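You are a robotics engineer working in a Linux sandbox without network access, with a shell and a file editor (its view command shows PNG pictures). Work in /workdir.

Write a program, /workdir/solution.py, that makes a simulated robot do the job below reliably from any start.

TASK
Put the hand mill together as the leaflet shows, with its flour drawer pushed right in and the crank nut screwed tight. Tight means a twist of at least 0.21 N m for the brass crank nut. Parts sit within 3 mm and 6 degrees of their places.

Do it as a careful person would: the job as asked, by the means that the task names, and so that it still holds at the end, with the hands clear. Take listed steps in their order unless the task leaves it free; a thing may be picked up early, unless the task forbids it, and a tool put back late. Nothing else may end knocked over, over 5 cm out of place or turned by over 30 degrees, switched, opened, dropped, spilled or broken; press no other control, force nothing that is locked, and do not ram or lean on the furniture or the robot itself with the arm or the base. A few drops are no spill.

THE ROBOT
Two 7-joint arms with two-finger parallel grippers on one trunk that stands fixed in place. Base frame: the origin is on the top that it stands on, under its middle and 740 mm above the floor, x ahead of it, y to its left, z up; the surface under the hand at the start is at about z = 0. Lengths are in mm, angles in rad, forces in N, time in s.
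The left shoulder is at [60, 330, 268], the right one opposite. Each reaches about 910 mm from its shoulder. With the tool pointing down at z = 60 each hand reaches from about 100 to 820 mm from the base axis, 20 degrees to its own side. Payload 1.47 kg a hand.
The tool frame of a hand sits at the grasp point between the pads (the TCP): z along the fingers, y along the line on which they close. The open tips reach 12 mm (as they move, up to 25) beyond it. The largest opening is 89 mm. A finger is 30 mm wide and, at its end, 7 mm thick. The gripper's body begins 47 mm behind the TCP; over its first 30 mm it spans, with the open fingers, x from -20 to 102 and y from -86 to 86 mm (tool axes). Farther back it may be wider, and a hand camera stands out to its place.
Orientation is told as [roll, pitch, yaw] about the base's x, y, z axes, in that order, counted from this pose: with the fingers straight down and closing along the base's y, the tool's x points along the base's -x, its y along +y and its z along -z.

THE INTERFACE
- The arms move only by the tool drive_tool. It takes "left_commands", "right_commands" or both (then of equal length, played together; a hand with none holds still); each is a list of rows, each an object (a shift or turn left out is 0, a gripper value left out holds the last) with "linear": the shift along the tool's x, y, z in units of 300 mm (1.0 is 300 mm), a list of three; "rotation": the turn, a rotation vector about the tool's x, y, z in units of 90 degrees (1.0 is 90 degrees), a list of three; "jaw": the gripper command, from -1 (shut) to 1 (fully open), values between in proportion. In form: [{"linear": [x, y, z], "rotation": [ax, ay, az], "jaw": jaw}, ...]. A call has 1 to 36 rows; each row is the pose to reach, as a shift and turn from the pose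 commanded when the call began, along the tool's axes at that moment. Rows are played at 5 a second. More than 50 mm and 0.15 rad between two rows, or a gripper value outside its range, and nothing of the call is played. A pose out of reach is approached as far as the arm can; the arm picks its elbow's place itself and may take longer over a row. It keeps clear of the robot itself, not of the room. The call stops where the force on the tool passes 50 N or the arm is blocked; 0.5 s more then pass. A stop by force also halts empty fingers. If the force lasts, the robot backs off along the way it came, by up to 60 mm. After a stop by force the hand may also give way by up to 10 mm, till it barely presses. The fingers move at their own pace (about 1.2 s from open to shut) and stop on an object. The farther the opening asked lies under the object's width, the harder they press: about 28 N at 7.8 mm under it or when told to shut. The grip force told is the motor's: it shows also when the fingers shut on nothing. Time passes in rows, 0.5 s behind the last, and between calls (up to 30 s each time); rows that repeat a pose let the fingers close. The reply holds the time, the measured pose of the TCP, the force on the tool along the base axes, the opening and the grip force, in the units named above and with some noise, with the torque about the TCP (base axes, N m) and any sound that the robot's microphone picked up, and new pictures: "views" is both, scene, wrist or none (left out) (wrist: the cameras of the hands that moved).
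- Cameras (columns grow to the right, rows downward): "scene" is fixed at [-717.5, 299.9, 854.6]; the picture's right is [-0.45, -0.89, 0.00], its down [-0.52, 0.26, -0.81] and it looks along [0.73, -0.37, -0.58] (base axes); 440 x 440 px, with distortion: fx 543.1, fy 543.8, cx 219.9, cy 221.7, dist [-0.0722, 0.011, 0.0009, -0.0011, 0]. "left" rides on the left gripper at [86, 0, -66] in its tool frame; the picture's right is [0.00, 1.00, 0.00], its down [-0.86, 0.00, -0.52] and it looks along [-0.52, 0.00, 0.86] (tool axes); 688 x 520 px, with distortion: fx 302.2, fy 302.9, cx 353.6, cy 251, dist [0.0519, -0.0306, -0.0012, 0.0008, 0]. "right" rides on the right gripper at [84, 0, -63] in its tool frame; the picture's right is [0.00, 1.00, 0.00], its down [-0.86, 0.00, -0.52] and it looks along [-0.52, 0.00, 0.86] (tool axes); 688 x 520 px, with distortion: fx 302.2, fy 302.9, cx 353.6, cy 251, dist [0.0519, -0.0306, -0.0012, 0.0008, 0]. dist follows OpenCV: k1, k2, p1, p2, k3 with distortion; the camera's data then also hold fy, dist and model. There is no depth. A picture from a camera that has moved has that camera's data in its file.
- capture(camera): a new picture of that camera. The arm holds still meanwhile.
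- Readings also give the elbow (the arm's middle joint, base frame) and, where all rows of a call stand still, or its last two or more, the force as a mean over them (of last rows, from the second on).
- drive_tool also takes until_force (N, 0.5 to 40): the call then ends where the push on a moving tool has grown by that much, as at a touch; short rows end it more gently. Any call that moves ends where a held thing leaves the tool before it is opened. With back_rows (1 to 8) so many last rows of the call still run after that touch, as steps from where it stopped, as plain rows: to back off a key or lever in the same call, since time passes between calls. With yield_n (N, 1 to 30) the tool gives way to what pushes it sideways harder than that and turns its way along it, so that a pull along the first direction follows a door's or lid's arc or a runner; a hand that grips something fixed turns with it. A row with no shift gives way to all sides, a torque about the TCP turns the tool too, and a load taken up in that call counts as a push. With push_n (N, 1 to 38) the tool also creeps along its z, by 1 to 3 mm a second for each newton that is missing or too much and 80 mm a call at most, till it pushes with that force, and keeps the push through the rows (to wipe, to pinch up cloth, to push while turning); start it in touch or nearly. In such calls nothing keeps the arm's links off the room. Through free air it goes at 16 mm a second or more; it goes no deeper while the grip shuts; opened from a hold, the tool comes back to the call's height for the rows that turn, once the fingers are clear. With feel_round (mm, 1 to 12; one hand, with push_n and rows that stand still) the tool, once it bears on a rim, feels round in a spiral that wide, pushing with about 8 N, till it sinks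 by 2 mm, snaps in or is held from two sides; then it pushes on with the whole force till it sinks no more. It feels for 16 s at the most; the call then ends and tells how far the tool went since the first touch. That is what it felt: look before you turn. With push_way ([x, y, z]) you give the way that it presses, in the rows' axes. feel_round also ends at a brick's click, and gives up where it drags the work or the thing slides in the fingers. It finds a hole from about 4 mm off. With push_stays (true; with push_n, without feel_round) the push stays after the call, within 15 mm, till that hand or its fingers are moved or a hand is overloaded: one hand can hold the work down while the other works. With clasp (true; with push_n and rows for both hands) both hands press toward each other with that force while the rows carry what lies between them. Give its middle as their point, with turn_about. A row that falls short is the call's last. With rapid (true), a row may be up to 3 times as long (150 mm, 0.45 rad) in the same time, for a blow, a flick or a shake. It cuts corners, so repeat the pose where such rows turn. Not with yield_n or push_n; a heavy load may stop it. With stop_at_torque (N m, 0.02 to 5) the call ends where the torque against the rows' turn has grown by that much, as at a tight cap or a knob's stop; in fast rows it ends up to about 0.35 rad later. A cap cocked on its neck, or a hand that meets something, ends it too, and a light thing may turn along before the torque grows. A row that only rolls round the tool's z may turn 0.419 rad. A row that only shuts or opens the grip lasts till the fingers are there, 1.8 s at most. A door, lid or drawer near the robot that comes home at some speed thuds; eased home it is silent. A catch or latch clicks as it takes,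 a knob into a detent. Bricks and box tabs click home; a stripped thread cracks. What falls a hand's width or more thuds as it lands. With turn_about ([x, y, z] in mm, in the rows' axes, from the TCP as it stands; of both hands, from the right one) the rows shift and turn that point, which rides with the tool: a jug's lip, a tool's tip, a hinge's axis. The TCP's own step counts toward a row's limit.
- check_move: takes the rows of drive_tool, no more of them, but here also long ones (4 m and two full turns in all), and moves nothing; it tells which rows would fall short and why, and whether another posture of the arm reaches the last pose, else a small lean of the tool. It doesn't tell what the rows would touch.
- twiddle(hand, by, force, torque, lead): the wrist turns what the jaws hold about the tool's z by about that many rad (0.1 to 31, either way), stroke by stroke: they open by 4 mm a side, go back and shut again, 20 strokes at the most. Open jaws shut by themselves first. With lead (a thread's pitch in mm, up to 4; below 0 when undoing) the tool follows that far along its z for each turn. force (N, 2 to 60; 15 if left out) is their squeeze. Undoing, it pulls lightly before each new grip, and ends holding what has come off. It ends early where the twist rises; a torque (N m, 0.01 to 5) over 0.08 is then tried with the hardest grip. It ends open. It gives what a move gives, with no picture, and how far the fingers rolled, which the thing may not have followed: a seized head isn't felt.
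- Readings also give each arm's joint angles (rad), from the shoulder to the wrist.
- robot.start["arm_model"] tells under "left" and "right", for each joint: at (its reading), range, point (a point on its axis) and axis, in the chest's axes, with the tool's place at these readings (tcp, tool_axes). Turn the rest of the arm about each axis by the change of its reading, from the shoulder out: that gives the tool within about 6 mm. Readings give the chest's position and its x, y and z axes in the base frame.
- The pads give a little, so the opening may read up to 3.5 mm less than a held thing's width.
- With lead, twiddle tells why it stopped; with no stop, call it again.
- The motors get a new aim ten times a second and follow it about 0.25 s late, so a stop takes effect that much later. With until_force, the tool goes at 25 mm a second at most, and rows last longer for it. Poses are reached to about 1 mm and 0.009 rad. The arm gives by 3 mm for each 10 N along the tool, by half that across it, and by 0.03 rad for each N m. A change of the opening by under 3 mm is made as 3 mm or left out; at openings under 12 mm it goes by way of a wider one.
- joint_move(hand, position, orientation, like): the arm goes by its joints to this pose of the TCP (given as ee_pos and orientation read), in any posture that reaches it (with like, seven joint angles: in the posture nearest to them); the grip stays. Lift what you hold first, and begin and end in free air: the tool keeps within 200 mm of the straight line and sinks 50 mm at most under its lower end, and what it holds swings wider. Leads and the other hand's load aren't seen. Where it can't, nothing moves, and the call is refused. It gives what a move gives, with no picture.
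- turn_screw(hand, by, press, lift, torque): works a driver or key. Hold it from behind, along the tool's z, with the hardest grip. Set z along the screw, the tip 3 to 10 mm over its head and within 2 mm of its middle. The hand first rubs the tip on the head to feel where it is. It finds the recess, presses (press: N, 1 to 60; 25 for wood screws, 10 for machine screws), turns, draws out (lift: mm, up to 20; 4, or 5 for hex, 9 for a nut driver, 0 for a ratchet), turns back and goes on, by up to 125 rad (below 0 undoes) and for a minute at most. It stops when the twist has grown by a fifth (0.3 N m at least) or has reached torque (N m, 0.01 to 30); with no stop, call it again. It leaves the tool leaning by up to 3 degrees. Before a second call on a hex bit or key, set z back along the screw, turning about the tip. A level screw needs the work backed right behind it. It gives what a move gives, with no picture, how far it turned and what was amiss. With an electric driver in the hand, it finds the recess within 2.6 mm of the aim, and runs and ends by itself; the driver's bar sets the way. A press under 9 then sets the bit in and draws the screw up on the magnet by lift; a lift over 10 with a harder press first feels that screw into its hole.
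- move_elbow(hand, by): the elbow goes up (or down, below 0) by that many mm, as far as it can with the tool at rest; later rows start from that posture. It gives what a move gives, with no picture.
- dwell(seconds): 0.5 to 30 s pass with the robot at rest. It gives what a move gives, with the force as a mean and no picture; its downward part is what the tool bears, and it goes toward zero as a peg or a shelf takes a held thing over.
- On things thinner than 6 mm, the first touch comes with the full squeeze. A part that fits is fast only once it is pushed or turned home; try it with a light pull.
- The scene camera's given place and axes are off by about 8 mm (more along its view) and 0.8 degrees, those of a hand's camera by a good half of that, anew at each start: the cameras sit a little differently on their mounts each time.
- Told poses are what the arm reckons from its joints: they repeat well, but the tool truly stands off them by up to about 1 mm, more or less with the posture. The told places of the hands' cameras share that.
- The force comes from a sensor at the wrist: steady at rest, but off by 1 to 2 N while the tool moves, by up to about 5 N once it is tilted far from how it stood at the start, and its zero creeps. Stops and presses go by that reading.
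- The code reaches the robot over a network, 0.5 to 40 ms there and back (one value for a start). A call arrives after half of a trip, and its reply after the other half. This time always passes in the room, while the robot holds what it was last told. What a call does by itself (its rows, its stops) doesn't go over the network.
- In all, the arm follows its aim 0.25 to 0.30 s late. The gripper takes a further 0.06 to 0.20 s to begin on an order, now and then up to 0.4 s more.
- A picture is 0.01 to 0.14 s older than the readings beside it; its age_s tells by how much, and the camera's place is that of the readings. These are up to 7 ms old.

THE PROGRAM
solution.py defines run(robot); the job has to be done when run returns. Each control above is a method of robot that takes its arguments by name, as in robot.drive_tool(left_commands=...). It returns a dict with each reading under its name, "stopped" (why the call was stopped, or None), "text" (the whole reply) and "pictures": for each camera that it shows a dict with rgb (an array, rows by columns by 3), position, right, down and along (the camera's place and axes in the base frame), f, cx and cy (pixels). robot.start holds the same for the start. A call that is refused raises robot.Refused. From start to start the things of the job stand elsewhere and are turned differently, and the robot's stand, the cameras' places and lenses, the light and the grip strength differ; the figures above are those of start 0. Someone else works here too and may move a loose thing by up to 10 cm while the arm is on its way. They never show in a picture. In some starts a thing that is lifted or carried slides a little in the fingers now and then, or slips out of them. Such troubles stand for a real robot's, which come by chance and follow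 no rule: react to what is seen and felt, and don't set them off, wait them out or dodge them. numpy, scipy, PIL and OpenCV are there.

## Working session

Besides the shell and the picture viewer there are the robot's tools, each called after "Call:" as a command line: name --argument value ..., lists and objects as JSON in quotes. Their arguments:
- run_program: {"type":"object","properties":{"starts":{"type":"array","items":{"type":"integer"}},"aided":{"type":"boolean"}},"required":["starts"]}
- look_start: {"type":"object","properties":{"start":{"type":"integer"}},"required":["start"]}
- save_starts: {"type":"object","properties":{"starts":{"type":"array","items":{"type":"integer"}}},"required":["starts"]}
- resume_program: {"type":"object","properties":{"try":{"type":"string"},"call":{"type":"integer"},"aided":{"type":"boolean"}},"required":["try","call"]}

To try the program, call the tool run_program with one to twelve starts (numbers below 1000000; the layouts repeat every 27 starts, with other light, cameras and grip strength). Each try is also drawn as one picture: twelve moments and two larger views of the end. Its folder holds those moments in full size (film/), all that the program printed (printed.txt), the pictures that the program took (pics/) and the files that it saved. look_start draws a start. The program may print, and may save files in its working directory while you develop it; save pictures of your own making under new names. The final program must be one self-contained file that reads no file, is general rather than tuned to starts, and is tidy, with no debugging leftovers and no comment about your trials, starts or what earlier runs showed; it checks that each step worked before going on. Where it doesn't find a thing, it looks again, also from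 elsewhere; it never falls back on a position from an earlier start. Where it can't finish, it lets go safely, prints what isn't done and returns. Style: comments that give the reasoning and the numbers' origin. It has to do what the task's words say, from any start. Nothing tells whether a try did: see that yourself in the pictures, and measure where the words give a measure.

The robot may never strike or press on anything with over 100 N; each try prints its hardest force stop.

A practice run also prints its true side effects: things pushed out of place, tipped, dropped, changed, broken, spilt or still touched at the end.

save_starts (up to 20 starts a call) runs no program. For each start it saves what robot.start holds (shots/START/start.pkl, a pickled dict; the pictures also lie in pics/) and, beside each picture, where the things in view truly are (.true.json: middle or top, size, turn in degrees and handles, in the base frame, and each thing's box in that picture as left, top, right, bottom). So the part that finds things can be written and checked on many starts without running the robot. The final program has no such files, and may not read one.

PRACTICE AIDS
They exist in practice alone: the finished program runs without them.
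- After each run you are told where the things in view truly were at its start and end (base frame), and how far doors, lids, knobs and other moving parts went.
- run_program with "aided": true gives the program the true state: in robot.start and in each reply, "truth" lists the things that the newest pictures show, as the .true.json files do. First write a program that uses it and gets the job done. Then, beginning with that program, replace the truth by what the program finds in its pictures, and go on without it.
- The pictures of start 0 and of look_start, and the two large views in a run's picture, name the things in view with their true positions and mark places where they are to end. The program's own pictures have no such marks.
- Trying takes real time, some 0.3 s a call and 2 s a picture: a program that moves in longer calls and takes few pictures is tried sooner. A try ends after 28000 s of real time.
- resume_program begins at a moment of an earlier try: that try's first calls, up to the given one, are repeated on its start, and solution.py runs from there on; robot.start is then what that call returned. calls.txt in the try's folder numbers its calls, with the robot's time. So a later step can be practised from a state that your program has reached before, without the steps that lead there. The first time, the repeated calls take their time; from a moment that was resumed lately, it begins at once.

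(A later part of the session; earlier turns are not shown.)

```bash
cd /workdir; cat dev/src/30_view.py dev/src/32_fit.py dev/src/50_room.py
```

```text
# ---------------------------------------------------------------------------------------------
# Pictures
# ---------------------------------------------------------------------------------------------

def told_pose(picture):
    axes = np.array([picture["right"], picture["down"], picture["along"]]).T
    return pose_of(picture["position"], Rotation.from_matrix(axes).as_matrix())


class View:
    """One picture, with its camera and with the robot's own parts that stand in it."""

    def __init__(self, picture, tool, mount, robot_spheres):
        """mount: the camera's error (shift, rotation vector), shared by all its pictures."""
        self.rgb = np.asarray(picture["rgb"], np.float32)
        self.smooth = cv2.GaussianBlur(self.rgb, (0, 0), 0.7)
        self.tool = tool
        self.told = told_pose(picture)
        self.mount = mount
        self.focal = np.array([picture["f"], picture.get("fy", picture["f"])])
        self.middle = np.array([picture["cx"], picture["cy"]])
        self.distortion = picture.get("dist", np.zeros(5))
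        self.robot_spheres = robot_spheres
        self.draw_robot()
        red, green, blue = cv2.split(self.smooth)
        # The table is the only large thing in the room that is blue-green.
        self.table = ((green > 1.15 * red + 3) & (blue > red + 2) & (green > 0.9 * blue)
                      & (green > 25))

    @property
    def pose(self):
        return self.told @ small_move(self.mount)

    def pixels_of(self, local):
        """Pixels of points in the camera's axes; far off the picture for those out of sight."""
        depth = np.maximum(local[..., 2], 1e-3)
        x, y = local[..., 0] / depth, local[..., 1] / depth
        r2 = x * x + y * y
        k1, k2, p1, p2, k3 = self.distortion
        gain = 1 + r2 * (k1 + r2 * (k2 + r2 * k3))
        bent = np.stack([x * gain + 2 * p1 * x * y + p2 * (r2 + 2 * x * x),
                         y * gain + p1 * (r2 + 2 * y * y) + 2 * p2 * x * y], -1)
        # Beyond the picture's corners (r2 = 2.1) the lens's polynomial folds back.
        return np.where(r2[..., None] < 2.3, bent * self.focal + self.middle, -1000.0)

    def project(self, points):
        return self.pixels_of(carried(inverse(self.pose), points))

    @staticmethod
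    def sample(image, pixels, outside=0):
        grid = pixels.reshape(len(pixels), -1, 2).astype(np.float32)
        values = cv2.remap(image, grid, None, cv2.INTER_LINEAR, borderValue=outside)
        return values.reshape(pixels.shape[:-1] + image.shape[2:])

    def draw_robot(self):
        """For each pixel, how far the robot's own parts let the camera see."""
        self.sight = np.full(self.rgb.shape[:2], 1e4, np.float32)
        centres, radii = self.robot_spheres
        local = carried(inverse(self.pose), centres)
        distance = np.linalg.norm(local, axis=1)
        angles = np.linspace(0, 2 * np.pi, 14, endpoint=False)[:, None]
        for k in np.argsort(-distance):
            radius = radii[k] + 2.5
            if local[k, 2] > 10 and distance[k] > radius + 25:
                u = np.cross(local[k], [0.01, 1, 0])
                v = np.cross(local[k], u)
                rim = np.cos(angles) * u / np.linalg.norm(u) + np.sin(angles) * v / np.linalg.norm(v)
                rim = local[k] + rim * radius / np.sqrt(1 - (radius / distance[k]) ** 2)
                pixels = rim[:, :2] / np.maximum(rim[:, 2:], 5) * self.focal + self.middle
                cv2.fillConvexPoly(self.sight, cv2.convexHull(pixels.round().astype(np.int32)),
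                                   float(distance[k] - radius))
        cv2.rectangle(self.sight, (0, 0), (self.rgb.shape[1] - 1, self.rgb.shape[0] - 1), 0, 7)

    def shows(self, points, pixels):
        """Which points lie in the picture and not behind the robot."""
        nearest = self.sample(self.sight, np.round(pixels))
        return nearest > np.linalg.norm(points - self.pose[:3, 3], axis=-1)


def grid_points(xs, ys, z):
    return np.stack(np.broadcast_arrays(xs[:, None], ys, float(z)), -1)


def seen_table(views):
    """Points (x, y) at which the pictures show bare table."""
    xs, ys = np.arange(-300, 1300, 6.0), np.arange(-1200, 1200, 6.0)
    points = grid_points(xs, ys, 0)
    table = np.zeros(points.shape[:2], np.uint8)
    for view in views:
        # At a flat angle a small error of the camera moves a point far.
        eye = view.pose[:3, 3]
        steep = np.linalg.norm(points - eye, axis=-1) < 2.2 * eye[2]
        table |= steep & (view.sample(np.float32(view.table), view.project(points)) > 0.9)
    table = cv2.morphologyEx(table, cv2.MORPH_OPEN, np.ones((7, 7), np.uint8))
    # Gaps that things and arms leave are bridged; stray green in the room is left out.
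    _, patches = cv2.connectedComponents(cv2.dilate(table, np.ones((13, 13), np.uint8)))
    main = np.bincount(patches[table > 0], minlength=1).argmax()
    return points[(table > 0) & (patches == main), :2]


# ---------------------------------------------------------------------------------------------
# Measuring: fitting the things' edges to pictures
# ---------------------------------------------------------------------------------------------

def play_of(deviations, about=np.eye(4)):
    """How far a fit may move a thing: the inverse covariance of small moves in the thing's axes.

    deviations: of the shift and the rotation vector, counted at the pose about.
    """
    turn = about[:3, :3].T
    change = np.kron(np.eye(2), turn)
    change[:3, 3:] = turn @ np.cross(about[:3, 3], np.eye(3))
    return change.T @ np.diag(np.array(deviations, float) ** -2) @ change


STANDING = play_of([50, 50, 0.8, 0.002, 0.002, 1])  # in z, the told poses are true to about 1 mm
RIGID = play_of([0.2, 0.2, 0.2, 0.002, 0.002, 0.002])
MOUNT = play_of([6, 6, 6, 0.01, 0.01, 0.01])  # the task's figures for the hands' cameras


class Sighting:
    """One thing in one picture: which of its edges should show, and where they do."""

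    def __init__(self, view, thing, others=()):
        """others: further solids that may stand in the line of sight."""
        self.view, self.thing = view, thing
        pose, eye = self.pose, view.pose[:3, 3]
        points = carried(pose, thing.edges[:, :3])
        to_eye = (eye - points) / np.linalg.norm(eye - points, axis=1, keepdims=True)
        facing = (thing.edges[:, 3:6] @ pose[:3, :3].T * to_eye).sum(1)
        side = thing.edges[:, 9]
        use = (side == ANY) | (side * facing > 0.03)
        use &= view.shows(points, view.project(points))
        if use.any():
            use[use] = ~Solids(placed(pose, thing.solids) + list(others)).hide(points[use], eye)
        self.edges = thing.edges[use]

    @property
    def pose(self):
        return self.view.tool @ self.thing.in_hand if self.thing.held else self.thing.pose

    def expected(self, pose):
        """The marks' pixels, and unit vectors across the edges there."""
        places, out, along = np.split(self.edges[:, :9], 3, axis=1)
        pixels, ahead, outside = self.view.project(
            carried(pose, np.array([places, places + 0.2 * along, places + 0.2 * out])))
        across = (ahead - pixels)[:, ::-1] * [1, -1]
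        across *= np.sign((across * (outside - pixels)).sum(1, keepdims=True))
        return pixels, across / np.maximum(np.linalg.norm(across, axis=1, keepdims=True), 1e-9)

    def contrast(self, pixels, across, offsets):
        """The change of colour per pixel across the edges, at offsets from the marks."""
        places = pixels[:, None] + offsets[:, None] * across[:, None]
        slope = self.view.sample(self.view.smooth, places + 0.5 * across[:, None])
        slope -= self.view.sample(self.view.smooth, places - 0.5 * across[:, None])
        right_way = self.edges[:, 10, None] * slope.sum(-1) >= 0
        return np.sqrt((slope ** 2).mean(-1)) * right_way

    def strength(self, pose):
        """How clearly the picture would show the marks at a pose, from 0 to 1."""
        contrast = self.contrast(*self.expected(pose), np.array([-1.0, 0.0, 1.0]))
        return np.minimum(contrast.max(1) / 8, 1).sum() / max(len(self.edges), 1)

    def find(self, reach):
        """Looks for each mark up to reach pixels to either side of where it should be."""
        pixels, self.across = self.expected(self.pose)
        offsets = np.arange(-reach - 0.5, reach + 0.6, 0.5)
        contrast = self.contrast(pixels, self.across, offsets)
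        left, middle, right = contrast[:, :-2], contrast[:, 1:-1], contrast[:, 2:]
        peaks = middle * ((middle > left) & (middle >= right))
        best = np.arange(len(peaks)), (peaks * np.exp(-(offsets[1:-1] / reach) ** 2)).argmax(1)
        between_samples = 0.25 * (left - right)[best] / np.minimum((left + right - 2 * middle)[best], -1e-6)
        self.found = pixels + (offsets[1:-1][best[1]] + between_samples.clip(-0.25, 0.25))[:, None] * self.across
        # The grain alone makes slopes of about 1.5 levels a pixel.
        self.weight = np.clip((peaks[best] - 2) / 6, 0, 1)

    def misses(self):
        """In pixels, and their slopes for small moves of the thing and of the camera."""
        to_camera = inverse(self.view.pose) @ self.pose
        own = self.edges[:, :3]
        local = carried(to_camera, own)
        pixels = self.view.pixels_of(local + np.r_[np.zeros((1, 3)), 0.01 * np.eye(3)][:, None])
        misses = ((pixels - self.found) * self.across).sum(-1)
        slope = (misses[1:] - misses[0]).T / 0.01
        own_slope = slope @ to_camera[:3, :3]
        return misses[0], np.c_[own_slope, np.cross(own, own_slope), -slope, -np.cross(local, slope)]

    def agreeing(self):
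        """How many marks lie where the pose puts them."""
        return ((np.abs(self.misses()[0]) < 1) & (self.weight > 0.1)).sum()


def fit(sightings, play, reaches=(5, 3, 2), calibrate=False):
    """Moves the things (and, to calibrate, the cameras) till their edges match the pictures, and
    tells the share of the marks that then agree.

    play: for each thing, how far it may move. Gauss-Newton steps, in which marks that lie far off
    count less and less as the reach of the search shrinks.
    """
    sightings = [sighting for sighting in sightings if len(sighting.edges)]
    if not sightings:
        return 0.0
    things = list(dict.fromkeys(sighting.thing for sighting in sightings))
    mounts = {id(sighting.view.mount): sighting.view.mount for sighting in sightings}
    columns_of = dict(zip(things + list(mounts), np.arange(6 * len(things) + 6 * len(mounts)).reshape(-1, 6)))
    stiffness = block_diag(*[play[thing] for thing in things],
                           *[MOUNT if calibrate else 1e8 * RIGID] * len(mounts))
    moved = np.r_[np.zeros(6 * len(things)), np.concatenate(list(mounts.values())) * calibrate]
    for reach in reaches:
        for sighting in sightings:
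            sighting.find(reach)
        for scale in (reach / 2, reach / 3, reach / 4):
            normal, pull = stiffness.copy(), stiffness @ moved
            for sighting in sightings:
                misses, slopes = sighting.misses()
                # Neighbouring marks share their errors, so one counts as if it were 1 px off.
                weight = sighting.weight / (1 + (misses / scale) ** 2) ** 2
                columns = np.r_[columns_of[sighting.thing], columns_of[id(sighting.view.mount)]]
                normal[np.ix_(columns, columns)] += slopes.T * weight @ slopes
                pull[columns] += slopes.T * weight @ misses
            step = -np.linalg.solve(normal, pull)
            moved += step
            for key, mount in mounts.items():
                mount += step[columns_of[key]] * calibrate
            for thing in things:
                thing.move(small_move(step[columns_of[thing]]))
    return (sum(sighting.agreeing() for sighting in sightings)
            / sum(len(sighting.edges) for sighting in sightings))


# ---------------------------------------------------------------------------------------------
# The room: what is where
# ---------------------------------------------------------------------------------------------
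LOOKOUT_HEIGHT = 335.0  # the open fingers then pass 58 mm over the tallest thing, the leaflet
LOOKOUT_TURNS = np.radians([-135, -45, 45, 135])  # of the last joint: four pictures all round
FOUND = 0.5  # of a thing that is there, 0.7 to 1 of the marks agree


class Room:
    def __init__(self, robot):
        self.robot = robot
        self.things = mill_things()
        self.arms = [Arm(name, robot, self) for name in ("right", "left")]
        pictures = robot.start["pictures"]
        self.overview = [arm.view_of(pictures[arm.name]) for arm in self.arms]
        self.scene = View(pictures["scene"], None, np.zeros(6), self.robot_spheres())
        self.been = np.zeros((0, 2))
        self.update_walls()

    def other(self, arm):
        return self.arms[arm is self.arms[0]]

    def robot_spheres(self):
        mast = np.array(beads(0, (0, 0, 25), (0, 0, 85), 60, 2) + beads(0, (-5, 0, 110), (-170, 0, 750), 30, 22))
        parts = [arm.spheres(arm.q, hand_spheres(arm.opening)) for arm in self.arms]
        parts.append((mast[:, 1:4], mast[:, 4]))
        return tuple(np.concatenate(arrays) for arrays in zip(*parts))

    def update_walls(self):
        """The wall stands behind the table, so it lies outside the convex hull of all the table
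        that was seen and of the places where the arms were. A line is (nx, ny, d)."""
        table = seen_table(self.overview + [self.scene])
        self.table_edges = ConvexHull(table).equations
        self.been = np.r_[self.been, self.robot_spheres()[0][:, :2]]
        lines = ConvexHull(np.r_[table, self.been]).equations
        self.walls = lines[lines[:, 0] > 0.3]

    def standing(self, without=()):
        return [thing for thing in self.things.values()
                if thing.pose is not None and not thing.held and thing not in without]

    def place_of(self, thing):
        holder = next((arm for arm in self.arms if arm.load is thing), None)
        return (holder.tool @ thing.in_hand if holder else thing.pose)[:3, 3]

    def sighting(self, view, thing):
        others = [solid for other in self.standing([thing]) for solid in placed(other.pose, other.solids)]
        for arm in self.arms:
            if arm.load and arm.load is not thing:
                others += placed(arm.tool @ arm.load.in_hand, arm.load.solids)
        return Sighting(view, thing, others)

    def measure(self, view, thing, play=STANDING, trials=(np.eye(4),)):
        """Fits a thing to a picture, beginning at the best of some trial moves in its own axes.
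        Tells whether it was found; if not, it stays where it was taken to be."""
        before = thing.pose, thing.in_hand
        sighting = self.sighting(view, thing)
        share = 0.0
        if len(sighting.edges) >= 8:
            thing.move(max(trials, key=lambda trial: sighting.strength(sighting.pose @ trial)))
            fit([sighting], {thing: play}, (8, 4) if len(trials) == 1 else (3,))
            share = fit([self.sighting(view, thing)], {thing: play}, (3, 2))
        print("measure", thing.name, "held" * thing.held, len(sighting.edges), round(share, 2), six_of(thing.in_hand @ inverse(before[1]) if thing.held else inverse(before[0]) @ thing.pose))
        if share < FOUND:
            thing.pose, thing.in_hand = before
        return share >= FOUND

    def go_to_lookout(self, arm, wanted):
        """Takes the hand as near to a place high over the table as it can turn all round there."""
        clearance = arm.clearance()
        places = grid_points(np.arange(60, 700, 40.0), np.arange(-600, 601, 40.0), LOOKOUT_HEIGHT)
        places = places.reshape(-1, 3)
        for place in places[np.argsort(np.linalg.norm(places[:, :2] - wanted, axis=1))[:150]]:
            x, y, _ = place - arm.shoulder
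            options = arm.postures(upright(*place, np.arctan2(y, x) + np.pi) @ DOWN)
            if len(options) and arm.strain(options).min() < 1:
                turning = np.tile(options[arm.strain(options).argmin()], (13, 1))
                turning[:, 6] = np.linspace(LOOKOUT_TURNS[0], LOOKOUT_TURNS[-1], 13)
                if clearance.of_postures(turning).min() > TRAVEL_SLACK:
                    arm.travel(turning[0 if arm.q[6] < 0 else -1])
                    return
        raise Trouble(f"the {arm.name} hand has no room to look round")

    def look_round(self, arm):
        views = []
        for turn in LOOKOUT_TURNS[::1 if arm.q[6] < 0 else -1]:
            if views:
                arm.travel(np.r_[arm.q[:6], turn])
            views.append(arm.look())
        return views

    def survey(self):
        # Till the things are found, anything up to the leaflet's height may stand anywhere.
        unknown = Thing("unknown", [block(210, 1200, -900, 900, 0, 265)], [circle(1, 0)])
        unknown.pose = np.eye(4)
        self.things["unknown"] = unknown
        for arm in sorted(self.arms, key=lambda arm: arm.mirror * arm.tool[1, 3] * -1):
            self.go_to_lookout(arm, (320, -230 * arm.mirror))
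        rounds = {arm: self.look_round(arm) for arm in self.arms}
        for views in rounds.values():
            calibrate_by_fingers(views)
            self.overview += views
        self.update_walls()
        self.find_things(self.overview)
        del self.things["unknown"]
        self.calibrate(rounds.values())
        for arm in self.arms:
            self.choose_home(arm)

    def calibrate(self, rounds):
        """Fits both hands' cameras and all things to the pictures together."""
        things = [thing for thing in self.standing() if thing.name not in ("shaft", "leaflet")]
        fingers = [finger_sighting(views) for views in rounds]
        play = {thing: STANDING for thing in things} | {each.thing: RIGID for each in fingers}
        for reaches in ((6, 4), (3, 2)):
            sightings = [self.sighting(view, thing) for view in self.overview for thing in things]
            fit(sightings + fingers, play, reaches, calibrate=True)
        for thing in things:
            thing.pose = upright(*thing.pose[:2, 3], 0, yaw_of(thing.pose))

    def choose_home(self, arm):
        """The arm waits drawn in, high up and turned away from the middle of the table."""
        clearance = arm.clearance()
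        for bearing in np.radians([90, 110, 70, 130, 50, 150, 30]) * -arm.mirror:
            place = arm.shoulder + rot_z(bearing) @ [290, 0, LOOKOUT_HEIGHT - arm.shoulder[2]]
            options = arm.postures(upright(*place, bearing + np.pi) @ DOWN)
            arm.home = options[arm.strain(options).argmin()]
            if clearance.of_postures(arm.home[None])[0] > TRAVEL_SLACK:
                return
        arm.home = arm.q

    def make_way_for(self, arm):
        other = self.other(arm)
        if np.abs(other.q - other.home).max() > 0.3:
            other.travel(other.home)


def finger_sighting(views):
    """The fingers are the one thing that stays dark in all pictures of a hand's camera."""
    view = copy.copy(views[0])
    view.smooth = np.max([each.smooth for each in views], axis=0)
    view.sight = np.full_like(view.sight, 1e4)
    return Sighting(view, open_fingers())


def calibrate_by_fingers(views):
    """A camera that sits 10 mm off sees the fingers 30 px off."""
    fingers = finger_sighting(views)
    fit([fingers], {fingers.thing: RIGID}, (40, 25, 12, 6, 3), calibrate=True)
    for view in views:
        view.draw_robot()
```

```bash
cd /workdir; cat dev/src/40_move.py dev/src/55_plan.py
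```

```text
# ---------------------------------------------------------------------------------------------
# Keeping clear, and moving
# ---------------------------------------------------------------------------------------------
OPEN = 88.8  # the largest opening
TRAVEL_SLACK = 15.0  # kept on top of all margins while an arm goes by its joints
SWEEP = np.array([450, 450, 300, 350, 150, 200, 60.0])  # roughly, mm of arm moved per rad


def outline_points(solids):
    """Points round the foot and the top of solids: enough to tell whether they would touch."""
    points = []
    for pose, (a, b, half_height, radius) in solids:
        if radius:
            angles = np.linspace(0, 2 * np.pi, 10 if radius > 15 else 4, endpoint=False)
            rim = radius * np.c_[np.cos(angles), np.sin(angles)]
        else:
            rim = [(x, y) for x in np.linspace(-a, a, 2 + int(a / 12))
                   for y in np.linspace(-b, b, 2 + int(b / 12)) if abs(x) == a or abs(y) == b]
        points += [carried(pose, np.array([(x, y, z) for x, y in rim]))
                   for z in (-half_height, half_height)]
    return np.concatenate(points)


class Clearance:
    """Tells the slack of one arm: its least distance from anything, less the margin for it.

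    The margins follow the models' accuracy: fingers and things are known to a millimetre or two,
    the links' spheres to about 10 mm, the wall to about 15 mm.
    """

    def __init__(self, arm, opening, load=(), skip=(), load_skip=None, other_q=None):
        """load: solids that the hand holds, in tool axes. skip: things left out. load_skip: things
        that the load is meant to meet; given this, it may meet the table, too. other_q: postures
        of the other arm to keep clear of, instead of its present one."""
        self.arm = arm
        room = arm.room
        hand = hand_spheres(opening)
        points = outline_points(load) if load else np.zeros((0, 3))
        self.hand = np.r_[hand, np.c_[points, np.zeros(len(points))]]
        self.radius = np.r_[LINKS[:, 4], self.hand[:, 3]]
        self.grown = self.radius + np.select([self.radius > 40, self.radius > 10], [10, 3], 0.5)
        is_load = self.radius == 0
        self.on_table = np.where(is_load & (load_skip is not None), -np.inf, self.grown)
        solids, margins, names = list(MAST), [6.0] * len(MAST), ["mast"] * len(MAST)
        for name, thing in room.things.items():
            if name not in skip and thing.pose is not None and not thing.held:
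                solids += placed(thing.pose, thing.solids)
                margins += [thing.margin] * len(thing.solids)
                names += [name] * len(thing.solids)
        self.solids = Solids(solids)
        self.allowance = (self.grown[:, None] + margins).astype(np.float32)
        self.allowance[np.ix_(is_load, np.isin(names, list(load_skip or ())))] = -np.inf
        other = room.other(arm)
        centres, radii = other.spheres(other.q if other_q is None else other_q, hand_spheres(other.opening))
        self.other = centres.reshape(-1, 3)
        self.other_radius = np.resize(radii, len(self.other))
        self.walls = room.walls
        link = np.r_[LINKS[:, 0], np.full(len(self.hand), 6)]
        self.moving = np.arange(len(link)) >= 5  # the first five spheres are the fixed pedestal
        big = (self.radius > 10) | is_load | (np.arange(len(link)) % 4 == 0)
        self.own_pairs = [(np.flatnonzero(big & (link >= 4)), np.flatnonzero(link <= 1)),
                          (np.flatnonzero(big & (link == 6)), np.flatnonzero(np.isin(link, (2, 3))))]

    def surroundings(self, centres, which):
        """The slack of the chosen spheres toward all but the arm itself."""
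        slack = (self.solids.distance(centres) - self.allowance[which]).min(-1)
        slack = np.minimum(slack, centres[..., 2] - self.on_table[which])
        if len(self.walls):
            to_wall = -(centres[..., :2] @ self.walls[:, :2].T + self.walls[:, 2]).max(-1)
            slack = np.minimum(slack, to_wall - self.grown[which] - 15)
        to_other = (cdist(centres.reshape(-1, 3), self.other) - self.other_radius).min(1)
        return np.minimum(slack, to_other.reshape(slack.shape) - self.grown[which] - 8).min(-1)

    def of_hand(self, tools):
        centres = np.array([carried(tool, self.hand[:, :3]) for tool in tools])
        return self.surroundings(centres, slice(len(LINKS), None))

    def of_postures(self, q):
        centres, _ = self.arm.spheres(q, self.hand)
        slack = self.surroundings(centres[:, self.moving], self.moving)
        for far, near in self.own_pairs:
            gaps = np.linalg.norm(centres[:, far, None] - centres[:, None, near], axis=-1)
            gaps -= self.radius[far, None] + self.radius[near] + 6
            slack = np.minimum(slack, gaps.min((1, 2)))
        return slack

    def best_posture(self, tools):
        """(cost, posture) to begin with for going straight through the poses, or None.

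        In straight moves the arm changes its joints as little as it can, so each posture is
        followed by the nearest one at the next pose.
        """
        steps = [tools[0]]
        for goal in tools[1:]:
            steps += between(steps[-1], goal, 35, 0.3)
        if self.of_hand(steps).min() < 0:
            return None
        trail = []
        for tool in steps:
            options = self.arm.postures(tool)
            if not len(options):
                return None
            trail.append(options[cdist(trail[-1], options).argmin(1)] if trail else options)
        trail = np.stack(trail, 1)
        trail = trail[np.abs(np.diff(trail, axis=1)).max((1, 2), initial=0) < 0.45]
        cost = self.arm.strain(trail).max(1, initial=0)
        order = np.argsort(cost)
        for first in range(0, len(order), 24):
            batch = order[first:first + 24:2]
            slack = self.of_postures(trail[batch].reshape(-1, 7)).reshape(len(batch), -1).min(1)
            if slack.max() >= 0:
                total = np.where(slack >= 0, cost[batch] + 4 / (slack + 2).clip(2, 20), np.inf)
                return total.min(), trail[batch[total.argmin()], 0]
        return None

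    def path(self, start, goal):
        """Postures between which the arm can go by its joints, or None.

        Shortest path over a set of way points; a leg is tested only once a path wants it.
        """
        ends = np.array([start, goal])
        end_slack = self.of_postures(ends)

        def spare(q):
            # The slack asked for tapers toward the ends, which may lie close to things.
            near = cdist(q * SWEEP, ends * SWEEP)
            asked = np.minimum((end_slack - 0.5 + 0.05 * near).min(1), TRAVEL_SLACK)
            return self.of_postures(q) - asked

        def leg_cost(a, b):
            q = np.linspace(a, b, 3 + int(np.abs((b - a) * SWEEP).sum() / 25))
            if spare(q[2::5]).min() < 0 or spare(q).min() < 0:
                return np.inf
            # A load is best carried upright.
            tilt = np.arccos(-self.arm.frames(q)[1][:, 6, 2, 2].clip(-1, 1)).max()
            return 2500 * max(0.0, tilt - 0.25) if (self.radius == 0).any() else 0.0

        if leg_cost(start, goal) == 0:
            return [start, goal]
        nodes = self.arm.way_points(start, goal)
        nodes = np.r_[ends, nodes[spare(nodes) > 0]]
        length = cdist(nodes * SWEEP, nodes * SWEEP)
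        cost, tested = length + length ** 2 / 3000 + 60, set()
        for _ in range(500):
            total, before = dijkstra(cost, indices=0, return_predecessors=True)
            if not np.isfinite(total[1]):
                break
            route = [1]
            while route[0]:
                route.insert(0, before[route[0]])
            legs = [leg for leg in zip(route, route[1:]) if leg not in tested]
            if not legs:
                return list(nodes[route])
            for a, b in legs:
                tested |= {(a, b), (b, a)}
                cost[a, b] = cost[b, a] = cost[a, b] + leg_cost(nodes[a], nodes[b])
        return None


def between(start, goal, step, turn):
    """Evenly spaced poses on the straight way from start to goal, without start."""
    six = six_of(inverse(start) @ goal)
    count = int(max(np.linalg.norm(six[:3]) / step, np.linalg.norm(six[3:]) / turn)) + 1
    return [start @ small_move(six * k / count) for k in range(1, count + 1)]


class Arm(Build):
    """One arm with its hand: readings and moves."""

    def __init__(self, name, robot, room):
        super().__init__(name, robot.start)
        self.robot, self.room = robot, room
        self.random = np.random.default_rng(1)
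        self.load = None  # the thing in the hand
        self.read(robot.start)
        self.aim = self.tool  # the commanded pose, from which rows count
        self.home = self.q  # where it waits while the other arm works
        self.mount = np.zeros(6)
        self.camera = inverse(self.tool) @ told_pose(robot.start["pictures"][name])

    def read(self, reply):
        turn = Rotation.from_euler("xyz", reply[self.name + "_orientation"]).as_matrix()
        self.tool = pose_of(reply[self.name + "_ee_pos"], turn) @ DOWN
        self.q = np.array(reply[self.name + "_joint angles"]) * self.signs
        self.opening = reply[self.name + "_grip_width"]
        self.force = np.array(reply[self.name + "_contact_force"])
        self.moment = np.array(reply[self.name + "_moment"])

    def call(self, control, aim, **arguments):
        """Runs a control that is meant to leave the commanded pose at aim."""
        reply = getattr(self.robot, control)(**arguments)
        self.room.last_arm = self
        for arm in self.room.arms:
            arm.read(reply)
        # Readings scatter by up to 1.5 mm about the commanded pose, so the aim is the better guess
        # of it, unless the call ended elsewhere. A touch puts the tool off it, too.
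        off = six_of(inverse(aim) @ self.tool)
        went_there = np.linalg.norm(off[:3]) < 2 and np.linalg.norm(off[3:]) < 0.02
        if reply["stopped"] or "push_n" in arguments:
            self.aim = self.tool
        else:
            self.aim = aim if went_there or "until_force" in arguments else self.tool
        if reply["stopped"] and "held thing left" in reply["stopped"]:
            raise Slipped("the part slipped out of the fingers")
        return reply

    def play(self, poses, opening=None, **options):
        rows = []
        for pose in poses:
            six = six_of(inverse(self.aim) @ pose)
            rows.append({"linear": (six[:3] / 300).tolist(),
                         "rotation": (six[3:] / (np.pi / 2)).tolist()})
            if opening is not None:
                rows[-1]["jaw"] = float(np.clip(2 * opening / OPEN - 1, -1, 1))
        return self.call("drive_tool", poses[-1], **{self.name + "_commands": rows}, **options)

    def straight(self, goal, step=25, **options):
        """Goes straight to a pose at step mm a row. Tells whether it got there unstopped."""
        poses = between(self.aim, goal, step, 0.12)
        for first in range(0, len(poses), 36):
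            if self.play(poses[first:first + 36], **options)["stopped"]:
                return False
        return True

    def go(self, goal, step=25):
        """A straight move through free air."""
        if not self.straight(goal, step) or apart(self.tool, goal) > 12:
            raise Trouble(f"the {self.name} hand was held up on its way")

    def grip(self, opening):
        aim = self.aim
        self.play([aim], opening)
        self.aim = aim

    def view_of(self, picture):
        # A picture comes without readings, but with the place of its camera.
        tool = told_pose(picture) @ inverse(self.camera)
        return View(picture, tool, self.mount, self.room.robot_spheres())

    def look(self):
        return self.view_of(self.robot.capture(camera=self.name)["pictures"][self.name])

    def clearance(self):
        """For the arm as it is now."""
        load = placed(self.load.in_hand, self.load.solids) if self.load else ()
        return Clearance(self, self.opening, load)

    def way_points(self, start, goal):
        """Postures to travel by: above both ends, and scattered over the arm's reach."""
        found = []
        for end in (start, goal):
            for height in (30, 70, 120, 180, 250):
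                options = self.postures(raised(self.tool_at(end), height))
                found += list(options[np.argsort(cdist([end], options)[0])[:1]])
        while len(found) < 170:
            place = self.random.uniform([-150, -650, -100], [650, 650, 170]) + self.shoulder
            options = self.postures(upright(*place, self.random.uniform(0, 7)) @ DOWN)
            if len(options):
                # Mostly easy postures, but some like those at the ends, should these be odd.
                like = (start, goal, None, None)[len(found) % 4]
                cost = (self.strain(options * [1, 1, 1, 1, 1, 1, 0]) if like is None
                        else cdist([like[:6]], options[:, :6])[0])
                q = options[cost.argmin()]
                share = np.linalg.norm((q - [start, goal])[:, :6] * SWEEP[:6], axis=1) + 1
                q[6] = (start[6] * share[1] + goal[6] * share[0]) / share.sum()
                q[6] = np.clip(q[6] + self.random.normal(0, 0.4), -2.8, 2.8)
                found.append(q)
        # Postures round the direct way, for where the arm has to change its build on the way.
        nearby = np.linspace(start, goal, 60) + self.random.normal(0, 0.3, (60, 7))
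        return np.r_[found, nearby[self.room_to_limits(nearby).min(1) > 0.1]]

    def try_travel(self, goal):
        """Goes to a posture by the joints, round all that is known to be in the way."""
        for _ in range(2):
            route = self.clearance().path(self.q, goal)
            if route and all(self.leg(a, b) for a, b in zip(route, route[1:])):
                return True
        return False

    def travel(self, goal):
        if not (self.try_travel(goal) or self.try_travel(goal)):
            raise Trouble(f"the {self.name} arm found no free way")

    def leg(self, start, goal):
        """joint_move takes another posture where the tool would stray 200 mm from the straight
        line or sink by 50 mm, so a leg is halved till it keeps well within that."""
        q = np.linspace(start, goal, 9)
        places = self.frames(q)[0][:, 6]
        stray = np.linalg.norm(places - np.linspace(places[0], places[-1], 9), axis=1).max()
        sink = places[[0, -1], 2].min() - places[:, 2].min()
        if stray > 80 or sink > 20 or np.abs(goal - start)[:6].max() > 1.2:
            return self.leg(start, q[4]) and self.leg(q[4], goal)
        tool = self.tool_at(goal)
        angles = Rotation.from_matrix((tool @ DOWN)[:3, :3]).as_euler("xyz")
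        try:
            reply = self.call("joint_move", tool, hand=self.name, position=tool[:3, 3].tolist(),
                              orientation=angles.tolist(), like=(goal * self.signs).tolist())
        except self.robot.Refused:
            return False
        if reply["stopped"]:
            raise Trouble(f"the {self.name} arm met something on its way")
        return np.abs(self.q - goal).max() < 0.3


# ---------------------------------------------------------------------------------------------
# Choosing the hand and the grasp
# ---------------------------------------------------------------------------------------------
TURNS = 16  # how many ways round a round part the hand may take it
EASY = 3.5  # a plan that costs less keeps both postures well off the joints' ends
FINGER_HALF_WIDTH = 15.0


class Grip:
    """A way to hold a part."""

    def __init__(self, width, opening, tips, lean, at=(0, 0), turns=range(TURNS)):
        """width: what the fingers close on; opening: theirs as they come; tips: their height over
        the part's foot; lean: the most that the hand may lean; turns: in 16ths of a circle."""
        self.width, self.opening, self.tips = width, opening, tips
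        self.lean, self.at, self.turns = lean, at, turns
        self.release = min(opening, width + 9)

    def tool(self, turn, lean):
        """The tool's pose in the part's axes. Leaning keeps the tips' lower corner at its height."""
        tips = upright(*self.at, self.tips + FINGER_HALF_WIDTH * abs(np.sin(lean)), 2 * np.pi * turn / TURNS)
        return tips @ DOWN @ pose_of(turn=rot_y(lean)) @ upright(z=-finger_reach(self.width))

    def leaves_clear(self, thing, lean, turn):
        """Whether the hand's body and camera keep off the part."""
        spheres = hand_spheres(self.width)
        spheres = spheres[spheres[:, 3] > 15]
        gaps = Solids(thing.solids).distance(carried(self.tool(turn, lean), spheres[:, :3]))
        return (gaps.min(1) - spheres[:, 3]).min() > 4


Plan = namedtuple("Plan", "cost arm grip grasp posture")


def equal_turns(count):
    return [upright(yaw=2 * np.pi * k / count) for k in range(count)]


def pick_way(thing, grasp):
    """The tool's poses from where it looks at a part down to where it holds it."""
    tool = thing.pose @ grasp
    return [raised(tool, max(110 - tool[2, 3], 60)), tool]


def joint_distance(a, b):
    return np.linalg.norm((a - b) * SWEEP) / 600


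class Planner:
    def __init__(self, room):
        self.room = room

    def clearance(self, arm, opening, **options):
        """For an arm that works while the other one waits."""
        return Clearance(arm, opening, other_q=self.room.other(arm).home, **options)

    def to_place(self, arm, thing, grip, grasp, way):
        """(cost, posture) for taking a held part along a way, or None."""
        clearance = self.clearance(arm, grip.release, load=placed(inverse(grasp), thing.solids),
                                   skip=[thing.name], load_skip=["base", "crank"])
        return clearance.best_posture([pose @ grasp for pose in way])

    def carry(self, thing, grips, way, seats, suits=None):
        """The arm and grasp that suit both a part's place and the way it is to go, or None.

        seats: how many turns of the part are equally good there. suits: a further test of the
        arm and its posture there. The hand leans only as far as it has to.
        """
        best = None
        for leans in ((0.0,), (0.2, -0.2), (0.4, -0.4), (0.6, -0.6)):
            for arm in self.room.arms:
                for grip in grips:
                    for lean in leans:
                        plans = self.with_grip(arm, thing, grip, lean, way, seats, suits)
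                        best = min(plans + [best] * bool(best), default=None, key=lambda plan: plan.cost)
            if best and best.cost < EASY:
                break
        return best

    def with_grip(self, arm, thing, grip, lean, way, seats, suits):
        if abs(lean) > grip.lean:
            return []
        clearance = self.clearance(arm, grip.opening, skip=[thing.name])
        plans, places = [], {}
        for turn in grip.turns:
            grasp = grip.tool(turn, lean)
            pick = grip.leaves_clear(thing, lean, turn) and clearance.best_posture(pick_way(thing, grasp))
            for seat, turned in enumerate(equal_turns(seats) if pick else []):
                key = (turn + seat * TURNS // seats) % TURNS if thing.symmetry != 1 else (turn, seat)
                if key not in places:
                    place = self.to_place(arm, thing, grip, grasp, [pose @ turned for pose in way])
                    places[key] = place if place and (not suits or suits(arm, place[1])) else None
                if places[key]:
                    cost = pick[0] + places[key][0] + joint_distance(pick[1], places[key][1]) * 0.5
                    plans.append(Plan(cost + 1.5 * abs(lean), arm, grip, grasp, pick[1]))
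        return plans

    def free_spots(self, thing, keep_off=()):
        """Poses at which a part could stand, with room for the fingers round it: first those that
        are near it and lie well for both arms. keep_off: points to stay 170 mm away from."""
        places = grid_points(np.arange(140, 660, 30.0), np.arange(-560, 561, 30.0), 0).reshape(-1, 3)
        radius = np.linalg.norm(outline_points(thing.solids)[:, :2], axis=1).max()
        solids = MAST + [solid for other in self.room.standing([thing]) for solid in placed(other.pose, other.solids)]
        gap = Solids(solids).distance(places + [0, 0, 8]).min(1) - radius
        edges = self.room.table_edges
        free = (gap > 22) & ((places[:, :2] @ edges[:, :2].T + edges[:, 2]).max(1) < -radius - 30)
        for point in keep_off:
            free &= np.linalg.norm(places[:, :2] - point[:2], axis=1) > 170
        reach = np.array([np.linalg.norm(places[:, :2] - arm.shoulder[:2], axis=1) for arm in self.room.arms])
        free &= reach.min(0) > 200
        cost = (np.maximum(np.abs(reach - 420) - 130, 0).sum(0) + 2 * np.maximum(50 - gap, 0)
                + 0.3 * np.linalg.norm(places - self.room.place_of(thing), axis=1))
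        spots = []
        for place in places[free][np.argsort(cost[free])]:
            if all(np.linalg.norm(place - spot) > 70 for spot in spots):
                spots.append(place)
        yaws = np.arange(4) * np.pi / 2 + 0.4 if thing.symmetry == 1 else [0.0]
        return [upright(*spot, yaw) for spot in spots[:8] for yaw in yaws]

    def crank_stop(self, helper, axis, other_q):
        """(cost, posture, way, bearing) for a hand to lay its shut fingers into the path of the crank's
        knob, or None. It comes from the side, under the other hand, which turns above the nut."""
        clearance = Clearance(helper, 0, skip=["crank", "nut"], other_q=other_q)
        x, y = helper.shoulder[:2] - axis[:2, 3]
        best = None
        for bearing in np.arctan2(y, x) + np.radians([0, 30, -30, 60, -60, 90, -90]):
            for dip in (0.0, 0.3):
                for roll in (np.pi, np.pi / 2, -np.pi / 2, 0):
                    # The knob passes from 59 to 81 mm out and up to 46 mm over the crank's foot,
                    # the counterweight up to 13 mm.
                    tips = axis @ upright(yaw=bearing) @ pose_of((56, 0, 33), rot_y(-np.pi / 2 - dip) @ rot_z(roll))
                    way = [tips @ upright(z=-finger_reach(0) - back) for back in (60, 0)]
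                    plan = clearance.best_posture(way)
                    if plan and (best is None or plan[0] < best[0]):
                        best = (*plan, way, bearing)
            if best and best[0] < EASY / 2:
                break
        return best
```

```bash
cd /workdir; sed -n 1,290p dev/src/60_job.py
```

```text
# ---------------------------------------------------------------------------------------------
# The job
# ---------------------------------------------------------------------------------------------
TOUCH = 5.0  # N: well over the sensor's error in motion, well under the 14 N at which parts slide
CREEP = 1.2  # mm a row; a stop then comes 1.5 mm late, which is 5 N more
SEATED = 3.0  # a part that catches on a rim stays 7 mm high at least
PITCH = 1.25  # of the nut's thread
NUT_DOWN = 239.5  # the height of its foot on the crank's hub
# Between the pads a part may slide and nod, but hardly move across them or turn otherwise.
IN_FINGERS = [2.5, 0.3, 5.0, 0.004, 0.06, 0.015]
SIDES, ENDS = (4, 12), (0, 8)  # turns that close the fingers along a part's x, and along its y


class Step:
    """A part that is lowered onto the mill's axis."""

    def __init__(self, name, grips, host, seat, entry, seats=TURNS, square=-np.inf):
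        """host: the part that centres it. seat: its foot's height when home; entry: the height at
        which it may first touch. seats: how many turns of it fit. square: how deep a square goes
        into its socket."""
        self.name, self.grips, self.host = name, grips, host
        self.seat, self.entry, self.seats, self.square = seat, entry, seats, square

    def way(self, host):
        """The part's poses in the base's axes, from where it hovers to where it is let go."""
        return [host @ upright(z=z) for z in (max(self.entry + 18, self.seat + 45), self.seat)]


class DrawerStep(Step):
    HOME = upright(0, -70.2, 15)

    def way(self, host):
        """It is set on the apron, 3 mm short of the slot, and taken in as far as the fingers allow."""
        return [upright(0, -143, 65), upright(0, -143, self.seat), upright(0, -120, self.seat)]


STEPS = [
    DrawerStep("drawer", [Grip(56, 70, 8, 0.4, (0, y), SIDES) for y in (19, 29)], "base", 15, 15, 1),
    Step("bed stone", [Grip(58, 74, 10, 0.4)], "base", 62, 98, 4, 22),
    Step("runner stone", [Grip(58, 74, 3, 0.6)], "base", 86, 98),
    Step("casing", [Grip(84, OPEN, 32, 0.4)], "base", 62, 126),
    Step("cover", [Grip(54, 70, 16, 0.2)], "casing", 121, 128),
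    Step("hopper", [Grip(22.4, 32, 38, 0.4)], "cover", 134, 148),
    Step("shaft", [Grip(14.2, 34, 100, 0.6)], "runner stone", 110, 194, 4, 16),
    Step("crank", [Grip(25, 40, 1.5, 0.2, turns=ENDS)], "shaft", 228, 254, 4, 11),
    Step("nut", [Grip(29.5, 44, 3, 0.0)], "shaft", 247, 254)]

# Further grips, good enough for moving a part on the table.
SPARE_GRIPS = {
    "drawer": [Grip(4, 26, 10, 0.4, (x, 36), SIDES) for x in (26, -26)] + [Grip(4, 26, 10, 0.4, (0, 68), ENDS)],
    "cover": [Grip(84, OPEN, 2, 0.6)],
    "nut": [Grip(29.5, 44, 2, 0.6)]}


class Job:
    def __init__(self, robot):
        self.room = Room(robot)
        self.planner = Planner(self.room)
        self.things = self.room.things
        self.mill = self.things["base"]  # it takes in each part that is home
        self.shaft = self.things["shaft"]
        self.fitted = {"base": np.eye(4)}  # the poses of those parts' tops, in the base's axes

    # --- Planning ----------------------------------------------------------------------------

    def host_of(self, step):
        """Where the mill's axis lies for a part, and how its square is turned, in the base's axes."""
        top = self.fitted[step.host]
        return upright(*top[:2, 3], 0, yaw_of(top))

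    def way_in(self, step):
        return [self.mill.pose @ pose for pose in step.way(self.host_of(step))]

    def plan(self, step):
        suits = self.can_screw if step.name == "nut" else None
        return self.planner.carry(self.things[step.name], step.grips, self.way_in(step), step.seats, suits)

    def plan_move(self, step, spot):
        thing = self.things[step.name]
        grips = step.grips + SPARE_GRIPS.get(step.name, [])
        return self.planner.carry(thing, grips, way_down(spot), 1 if thing.symmetry == 1 else TURNS)

    def plan_if(self, step, poses):
        """The plan there would be if things stood at these poses, or (None) nowhere."""
        before = {thing: thing.pose for thing in poses}
        for thing, pose in poses.items():
            thing.pose = pose
        plan = self.plan(step)
        for thing, pose in before.items():
            thing.pose = pose
        return plan

    def prepare(self, step):
        """Where the step has no easy plan: (part's step, plan, spot) for moving one part on the
        table so that it gets one, or None. That part is a neighbour in the way, or the step's own."""
        thing = self.things[step.name]
        now = self.plan(step)
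        limit = now.cost - 1.5 if now else np.inf
        ends = [thing.pose[:3, 3], self.way_in(step)[1][:3, 3]]
        near = [each for each in STEPS[STEPS.index(step) + 1:] if each.name != "shaft"
                and cdist([self.things[each.name].pose[:3, 3]], ends).min() < 170]
        gone = {self.things[each.name]: None for each in near}

        def helps(poses):
            plan = self.plan_if(step, poses)
            return plan and plan.cost < limit

        if near and helps(gone):
            # Those that may stay are put back one by one; one of the rest is moved.
            for each in near:
                other = self.things[each.name]
                if helps({key: None for key in gone if key is not other}):
                    del gone[other]
                    continue
                for spot in self.planner.free_spots(other, ends):
                    plan = self.plan_move(each, spot)
                    if plan:
                        return each, plan, spot
        for spot in self.planner.free_spots(thing, ends[1:] * (step.name == "drawer")) * (step.name != "shaft"):
            plan = helps({thing: spot}) and self.plan_move(step, spot)
            if plan:
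                return step, plan, spot
        return None

    def turning(self, posture):
        """The postures of an arm whose hand turns all round."""
        postures = np.tile(posture, (13, 1))
        postures[:, 6] = np.linspace(-3, 3, 13)
        return postures

    def can_screw(self, arm, posture):
        tool = raised(arm.tool_at(posture), -50)
        options = arm.postures(tool)
        low = options[cdist([posture], options).argmin()]
        clearance = self.planner.clearance(arm, 40, skip=["nut", "crank"])
        return clearance.of_postures(self.turning(low)).min() > 0

    # --- Taking and putting down -------------------------------------------------------------

    def measure_held(self, arm, view):
        """Parts slide in the fingers, so the pose in the hand is measured before it matters."""
        thing = arm.load
        pads = inverse(thing.in_hand) @ upright(z=finger_reach(self.grip.width) - 6)
        # The shaft shows only its top, which tells nothing about a nod.
        play = play_of(IN_FINGERS if thing.name != "shaft" else [0.5, 0.3, 5, 0.003, 0.003, 0.003], pads)
        return self.room.measure(view, thing, play, [upright(z=-slide) for slide in np.arange(-5, 20, 0.5)])

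    def measure_mill(self, view):
        if not self.room.measure(view, self.mill):
            raise Lost("the mill is no longer where it was", self.mill)

    def pick(self, thing, plan):
        arm, grip = plan.arm, plan.grip
        self.grip = grip
        self.room.make_way_for(arm)
        arm.grip(grip.opening)
        arm.travel(plan.posture)
        view = arm.look()
        before = thing.pose
        # The shaft is a poor mark for the camera, but it stands square in its holder.
        mark = self.things["holder"] if thing.name == "shaft" else thing
        if not self.room.measure(view, mark):
            raise Lost(f"the {mark.name} is no longer where it was", mark)
        thing.pose = upright(*mark.pose[:2, 3], before[2, 3], yaw_of(mark.pose if thing.symmetry else before))
        above, tool = pick_way(thing, plan.grasp)
        arm.go(above)
        if not arm.straight(tool, 4, until_force=TOUCH):
            raise Lost(f"the fingers met something on their way down to the {thing.name}", mark)
        arm.grip(0)
        if abs(arm.opening - grip.width) > 3.5:
            arm.grip(grip.opening)
            raise Lost(f"the fingers did not close on the {thing.name}", mark)
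        # Closing centres the part between the pads.
        off = (inverse(arm.tool) @ tool)[:3, 3] * [1, 0, 1]
        thing.in_hand, arm.load = pose_of(off) @ inverse(plan.grasp), thing
        arm.go(above, 8)
        self.measure_held(arm, arm.look())

    def bring(self, arm, way, seats):
        """Takes the held part to the beginning of a way; tells how it is turned for that."""
        thing, options = arm.load, []
        for turned in equal_turns(seats):
            plan = self.planner.to_place(arm, thing, self.grip, inverse(thing.in_hand), [pose @ turned for pose in way])
            if plan:
                options.append((plan[0] + 0.5 * joint_distance(arm.q, plan[1]), plan[1], turned))
        for _, posture, turned in sorted(options, key=lambda option: option[0]):
            if (thing.name != "nut" or self.can_screw(arm, posture)) and arm.try_travel(posture):
                return turned
        raise Trouble(f"there is no free way for the {thing.name}")

    def let_go(self, arm, rise):
        thing = arm.load
        thing.pose = arm.tool @ thing.in_hand
        thing.in_hand = arm.load = None
        arm.grip(self.grip.release)
        arm.go(raised(arm.aim, rise), 12)

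    def put_down(self, arm, spot):
        thing = arm.load
        turned = self.bring(arm, way_down(spot), 1 if thing.symmetry == 1 else TURNS)
        self.measure_held(arm, arm.look())
        tool = spot @ turned @ inverse(thing.in_hand)
        arm.go(raised(tool, 12), 10)
        arm.straight(raised(tool, -6), CREEP, until_force=TOUCH)
        self.let_go(arm, 60)
        thing.pose = upright(*thing.pose[:2, 3], 0, yaw_of(thing.pose))

    # --- Fitting -----------------------------------------------------------------------------

    def take_in(self, thing):
        self.fitted[thing.name] = inverse(self.mill.pose) @ thing.pose @ upright(z=thing.height)
        self.mill.take_in(self.things.pop(thing.name))

    def measure_stud(self, view):
        """The shaft stands loose in its bush, so its threaded top is measured for itself."""
        shaft = self.shaft
        shaft.pose = self.mill.pose @ self.fitted["shaft"] @ upright(z=-shaft.height)
        shifts = np.arange(-4, 4.1, 1.0)
        if not self.room.measure(view, shaft, play_of([3, 3, 0.3, 1e-4, 1e-4, 1e-4]),
                                 [upright(x, y) for x in shifts for y in shifts]):
            return False
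        self.fitted["shaft"] = inverse(self.mill.pose) @ shaft.pose @ upright(z=shaft.height)
        return True

    def take_aim(self, arm, step, turned):
        """Measures the part and its place in one picture; gives the tool's way from there."""
        above = arm.aim
        for aside in (25, -25, 35) if step.name == "crank" else (0, 20, -20):
            # The crank's own bar hides the shaft from a camera straight over it.
            if aside:
                arm.go(above @ upright(y=aside))
            view = arm.look()
            self.measure_held(arm, view)
            self.measure_mill(view)
            if step.host != "shaft" or self.measure_stud(view):
                break
        return [pose @ turned @ inverse(arm.load.in_hand) for pose in self.way_in(step)]

    def lower(self, arm, step):
        """Lowers the part till it touches; tells by how much it then stays over its seat."""
        def short():
            return (arm.tool @ arm.load.in_hand)[2, 3] - self.mill.pose[2, 3] - step.seat

        arm.straight(raised(arm.aim, -short() - 4), CREEP, until_force=TOUCH)
        before = short()
        self.measure_held(arm, arm.look())
        print(step.name, "short", round(before, 1), round(short(), 1), arm.force)
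        return short()

    def coax(self, arm, step, short):
        """Helps on a part that has stopped short of its seat."""
        push = {"push_way": (arm.aim[:3, :3].T @ [0, 0, -1]).tolist()}
        if short > step.entry - step.seat - 2:
            # It stands on the rim.
            arm.play([arm.aim] * 4, push_n=9, feel_round=4, **push)
        elif abs(short - step.square) < 3:
            # Its square is turned off the socket.
            axis = upright(*(arm.aim @ arm.load.in_hand)[:3, 3])
            angles = 0.12 * np.sin(np.linspace(0, 2 * np.pi, 17)[1:])
            arm.play([axis @ upright(yaw=angle) @ inverse(axis) @ arm.aim for angle in angles], push_n=5, **push)
        else:
            # It rubs on one side of a close fit.
            arm.play([arm.aim] * 10, push_n=8, yield_n=2, **push)

    def lower_home(self, arm, step):
        """Brings the held part to its seat; where it catches, lifts it and takes aim anew."""
        turned = self.bring(arm, self.way_in(step), step.seats)
        for attempt in range(4):
            above, home = self.take_aim(arm, step, turned)
            arm.go(raised(home, step.entry - step.seat + 4), 8)
            # On the rim, a second look comes before feeling round.
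            last, short = np.inf if attempt else step.entry - step.seat, self.lower(arm, step)
            while SEATED < short < last - 2:
                self.coax(arm, step, short)
                last, short = short, self.lower(arm, step)
            if short <= SEATED:
                return
            arm.go(raised(arm.aim, above[2, 3] - arm.aim[2, 3]), 6)
        raise Trouble(f"the {step.name} does not go in")

    def fit_part(self, arm, step):
        thing = arm.load
        self.lower_home(arm, step)
        if step.name == "nut":
            self.fit_nut(arm)
            return
        self.let_go(arm, step.way(np.eye(4))[0][2, 3] - step.seat)
        view = arm.look()
```

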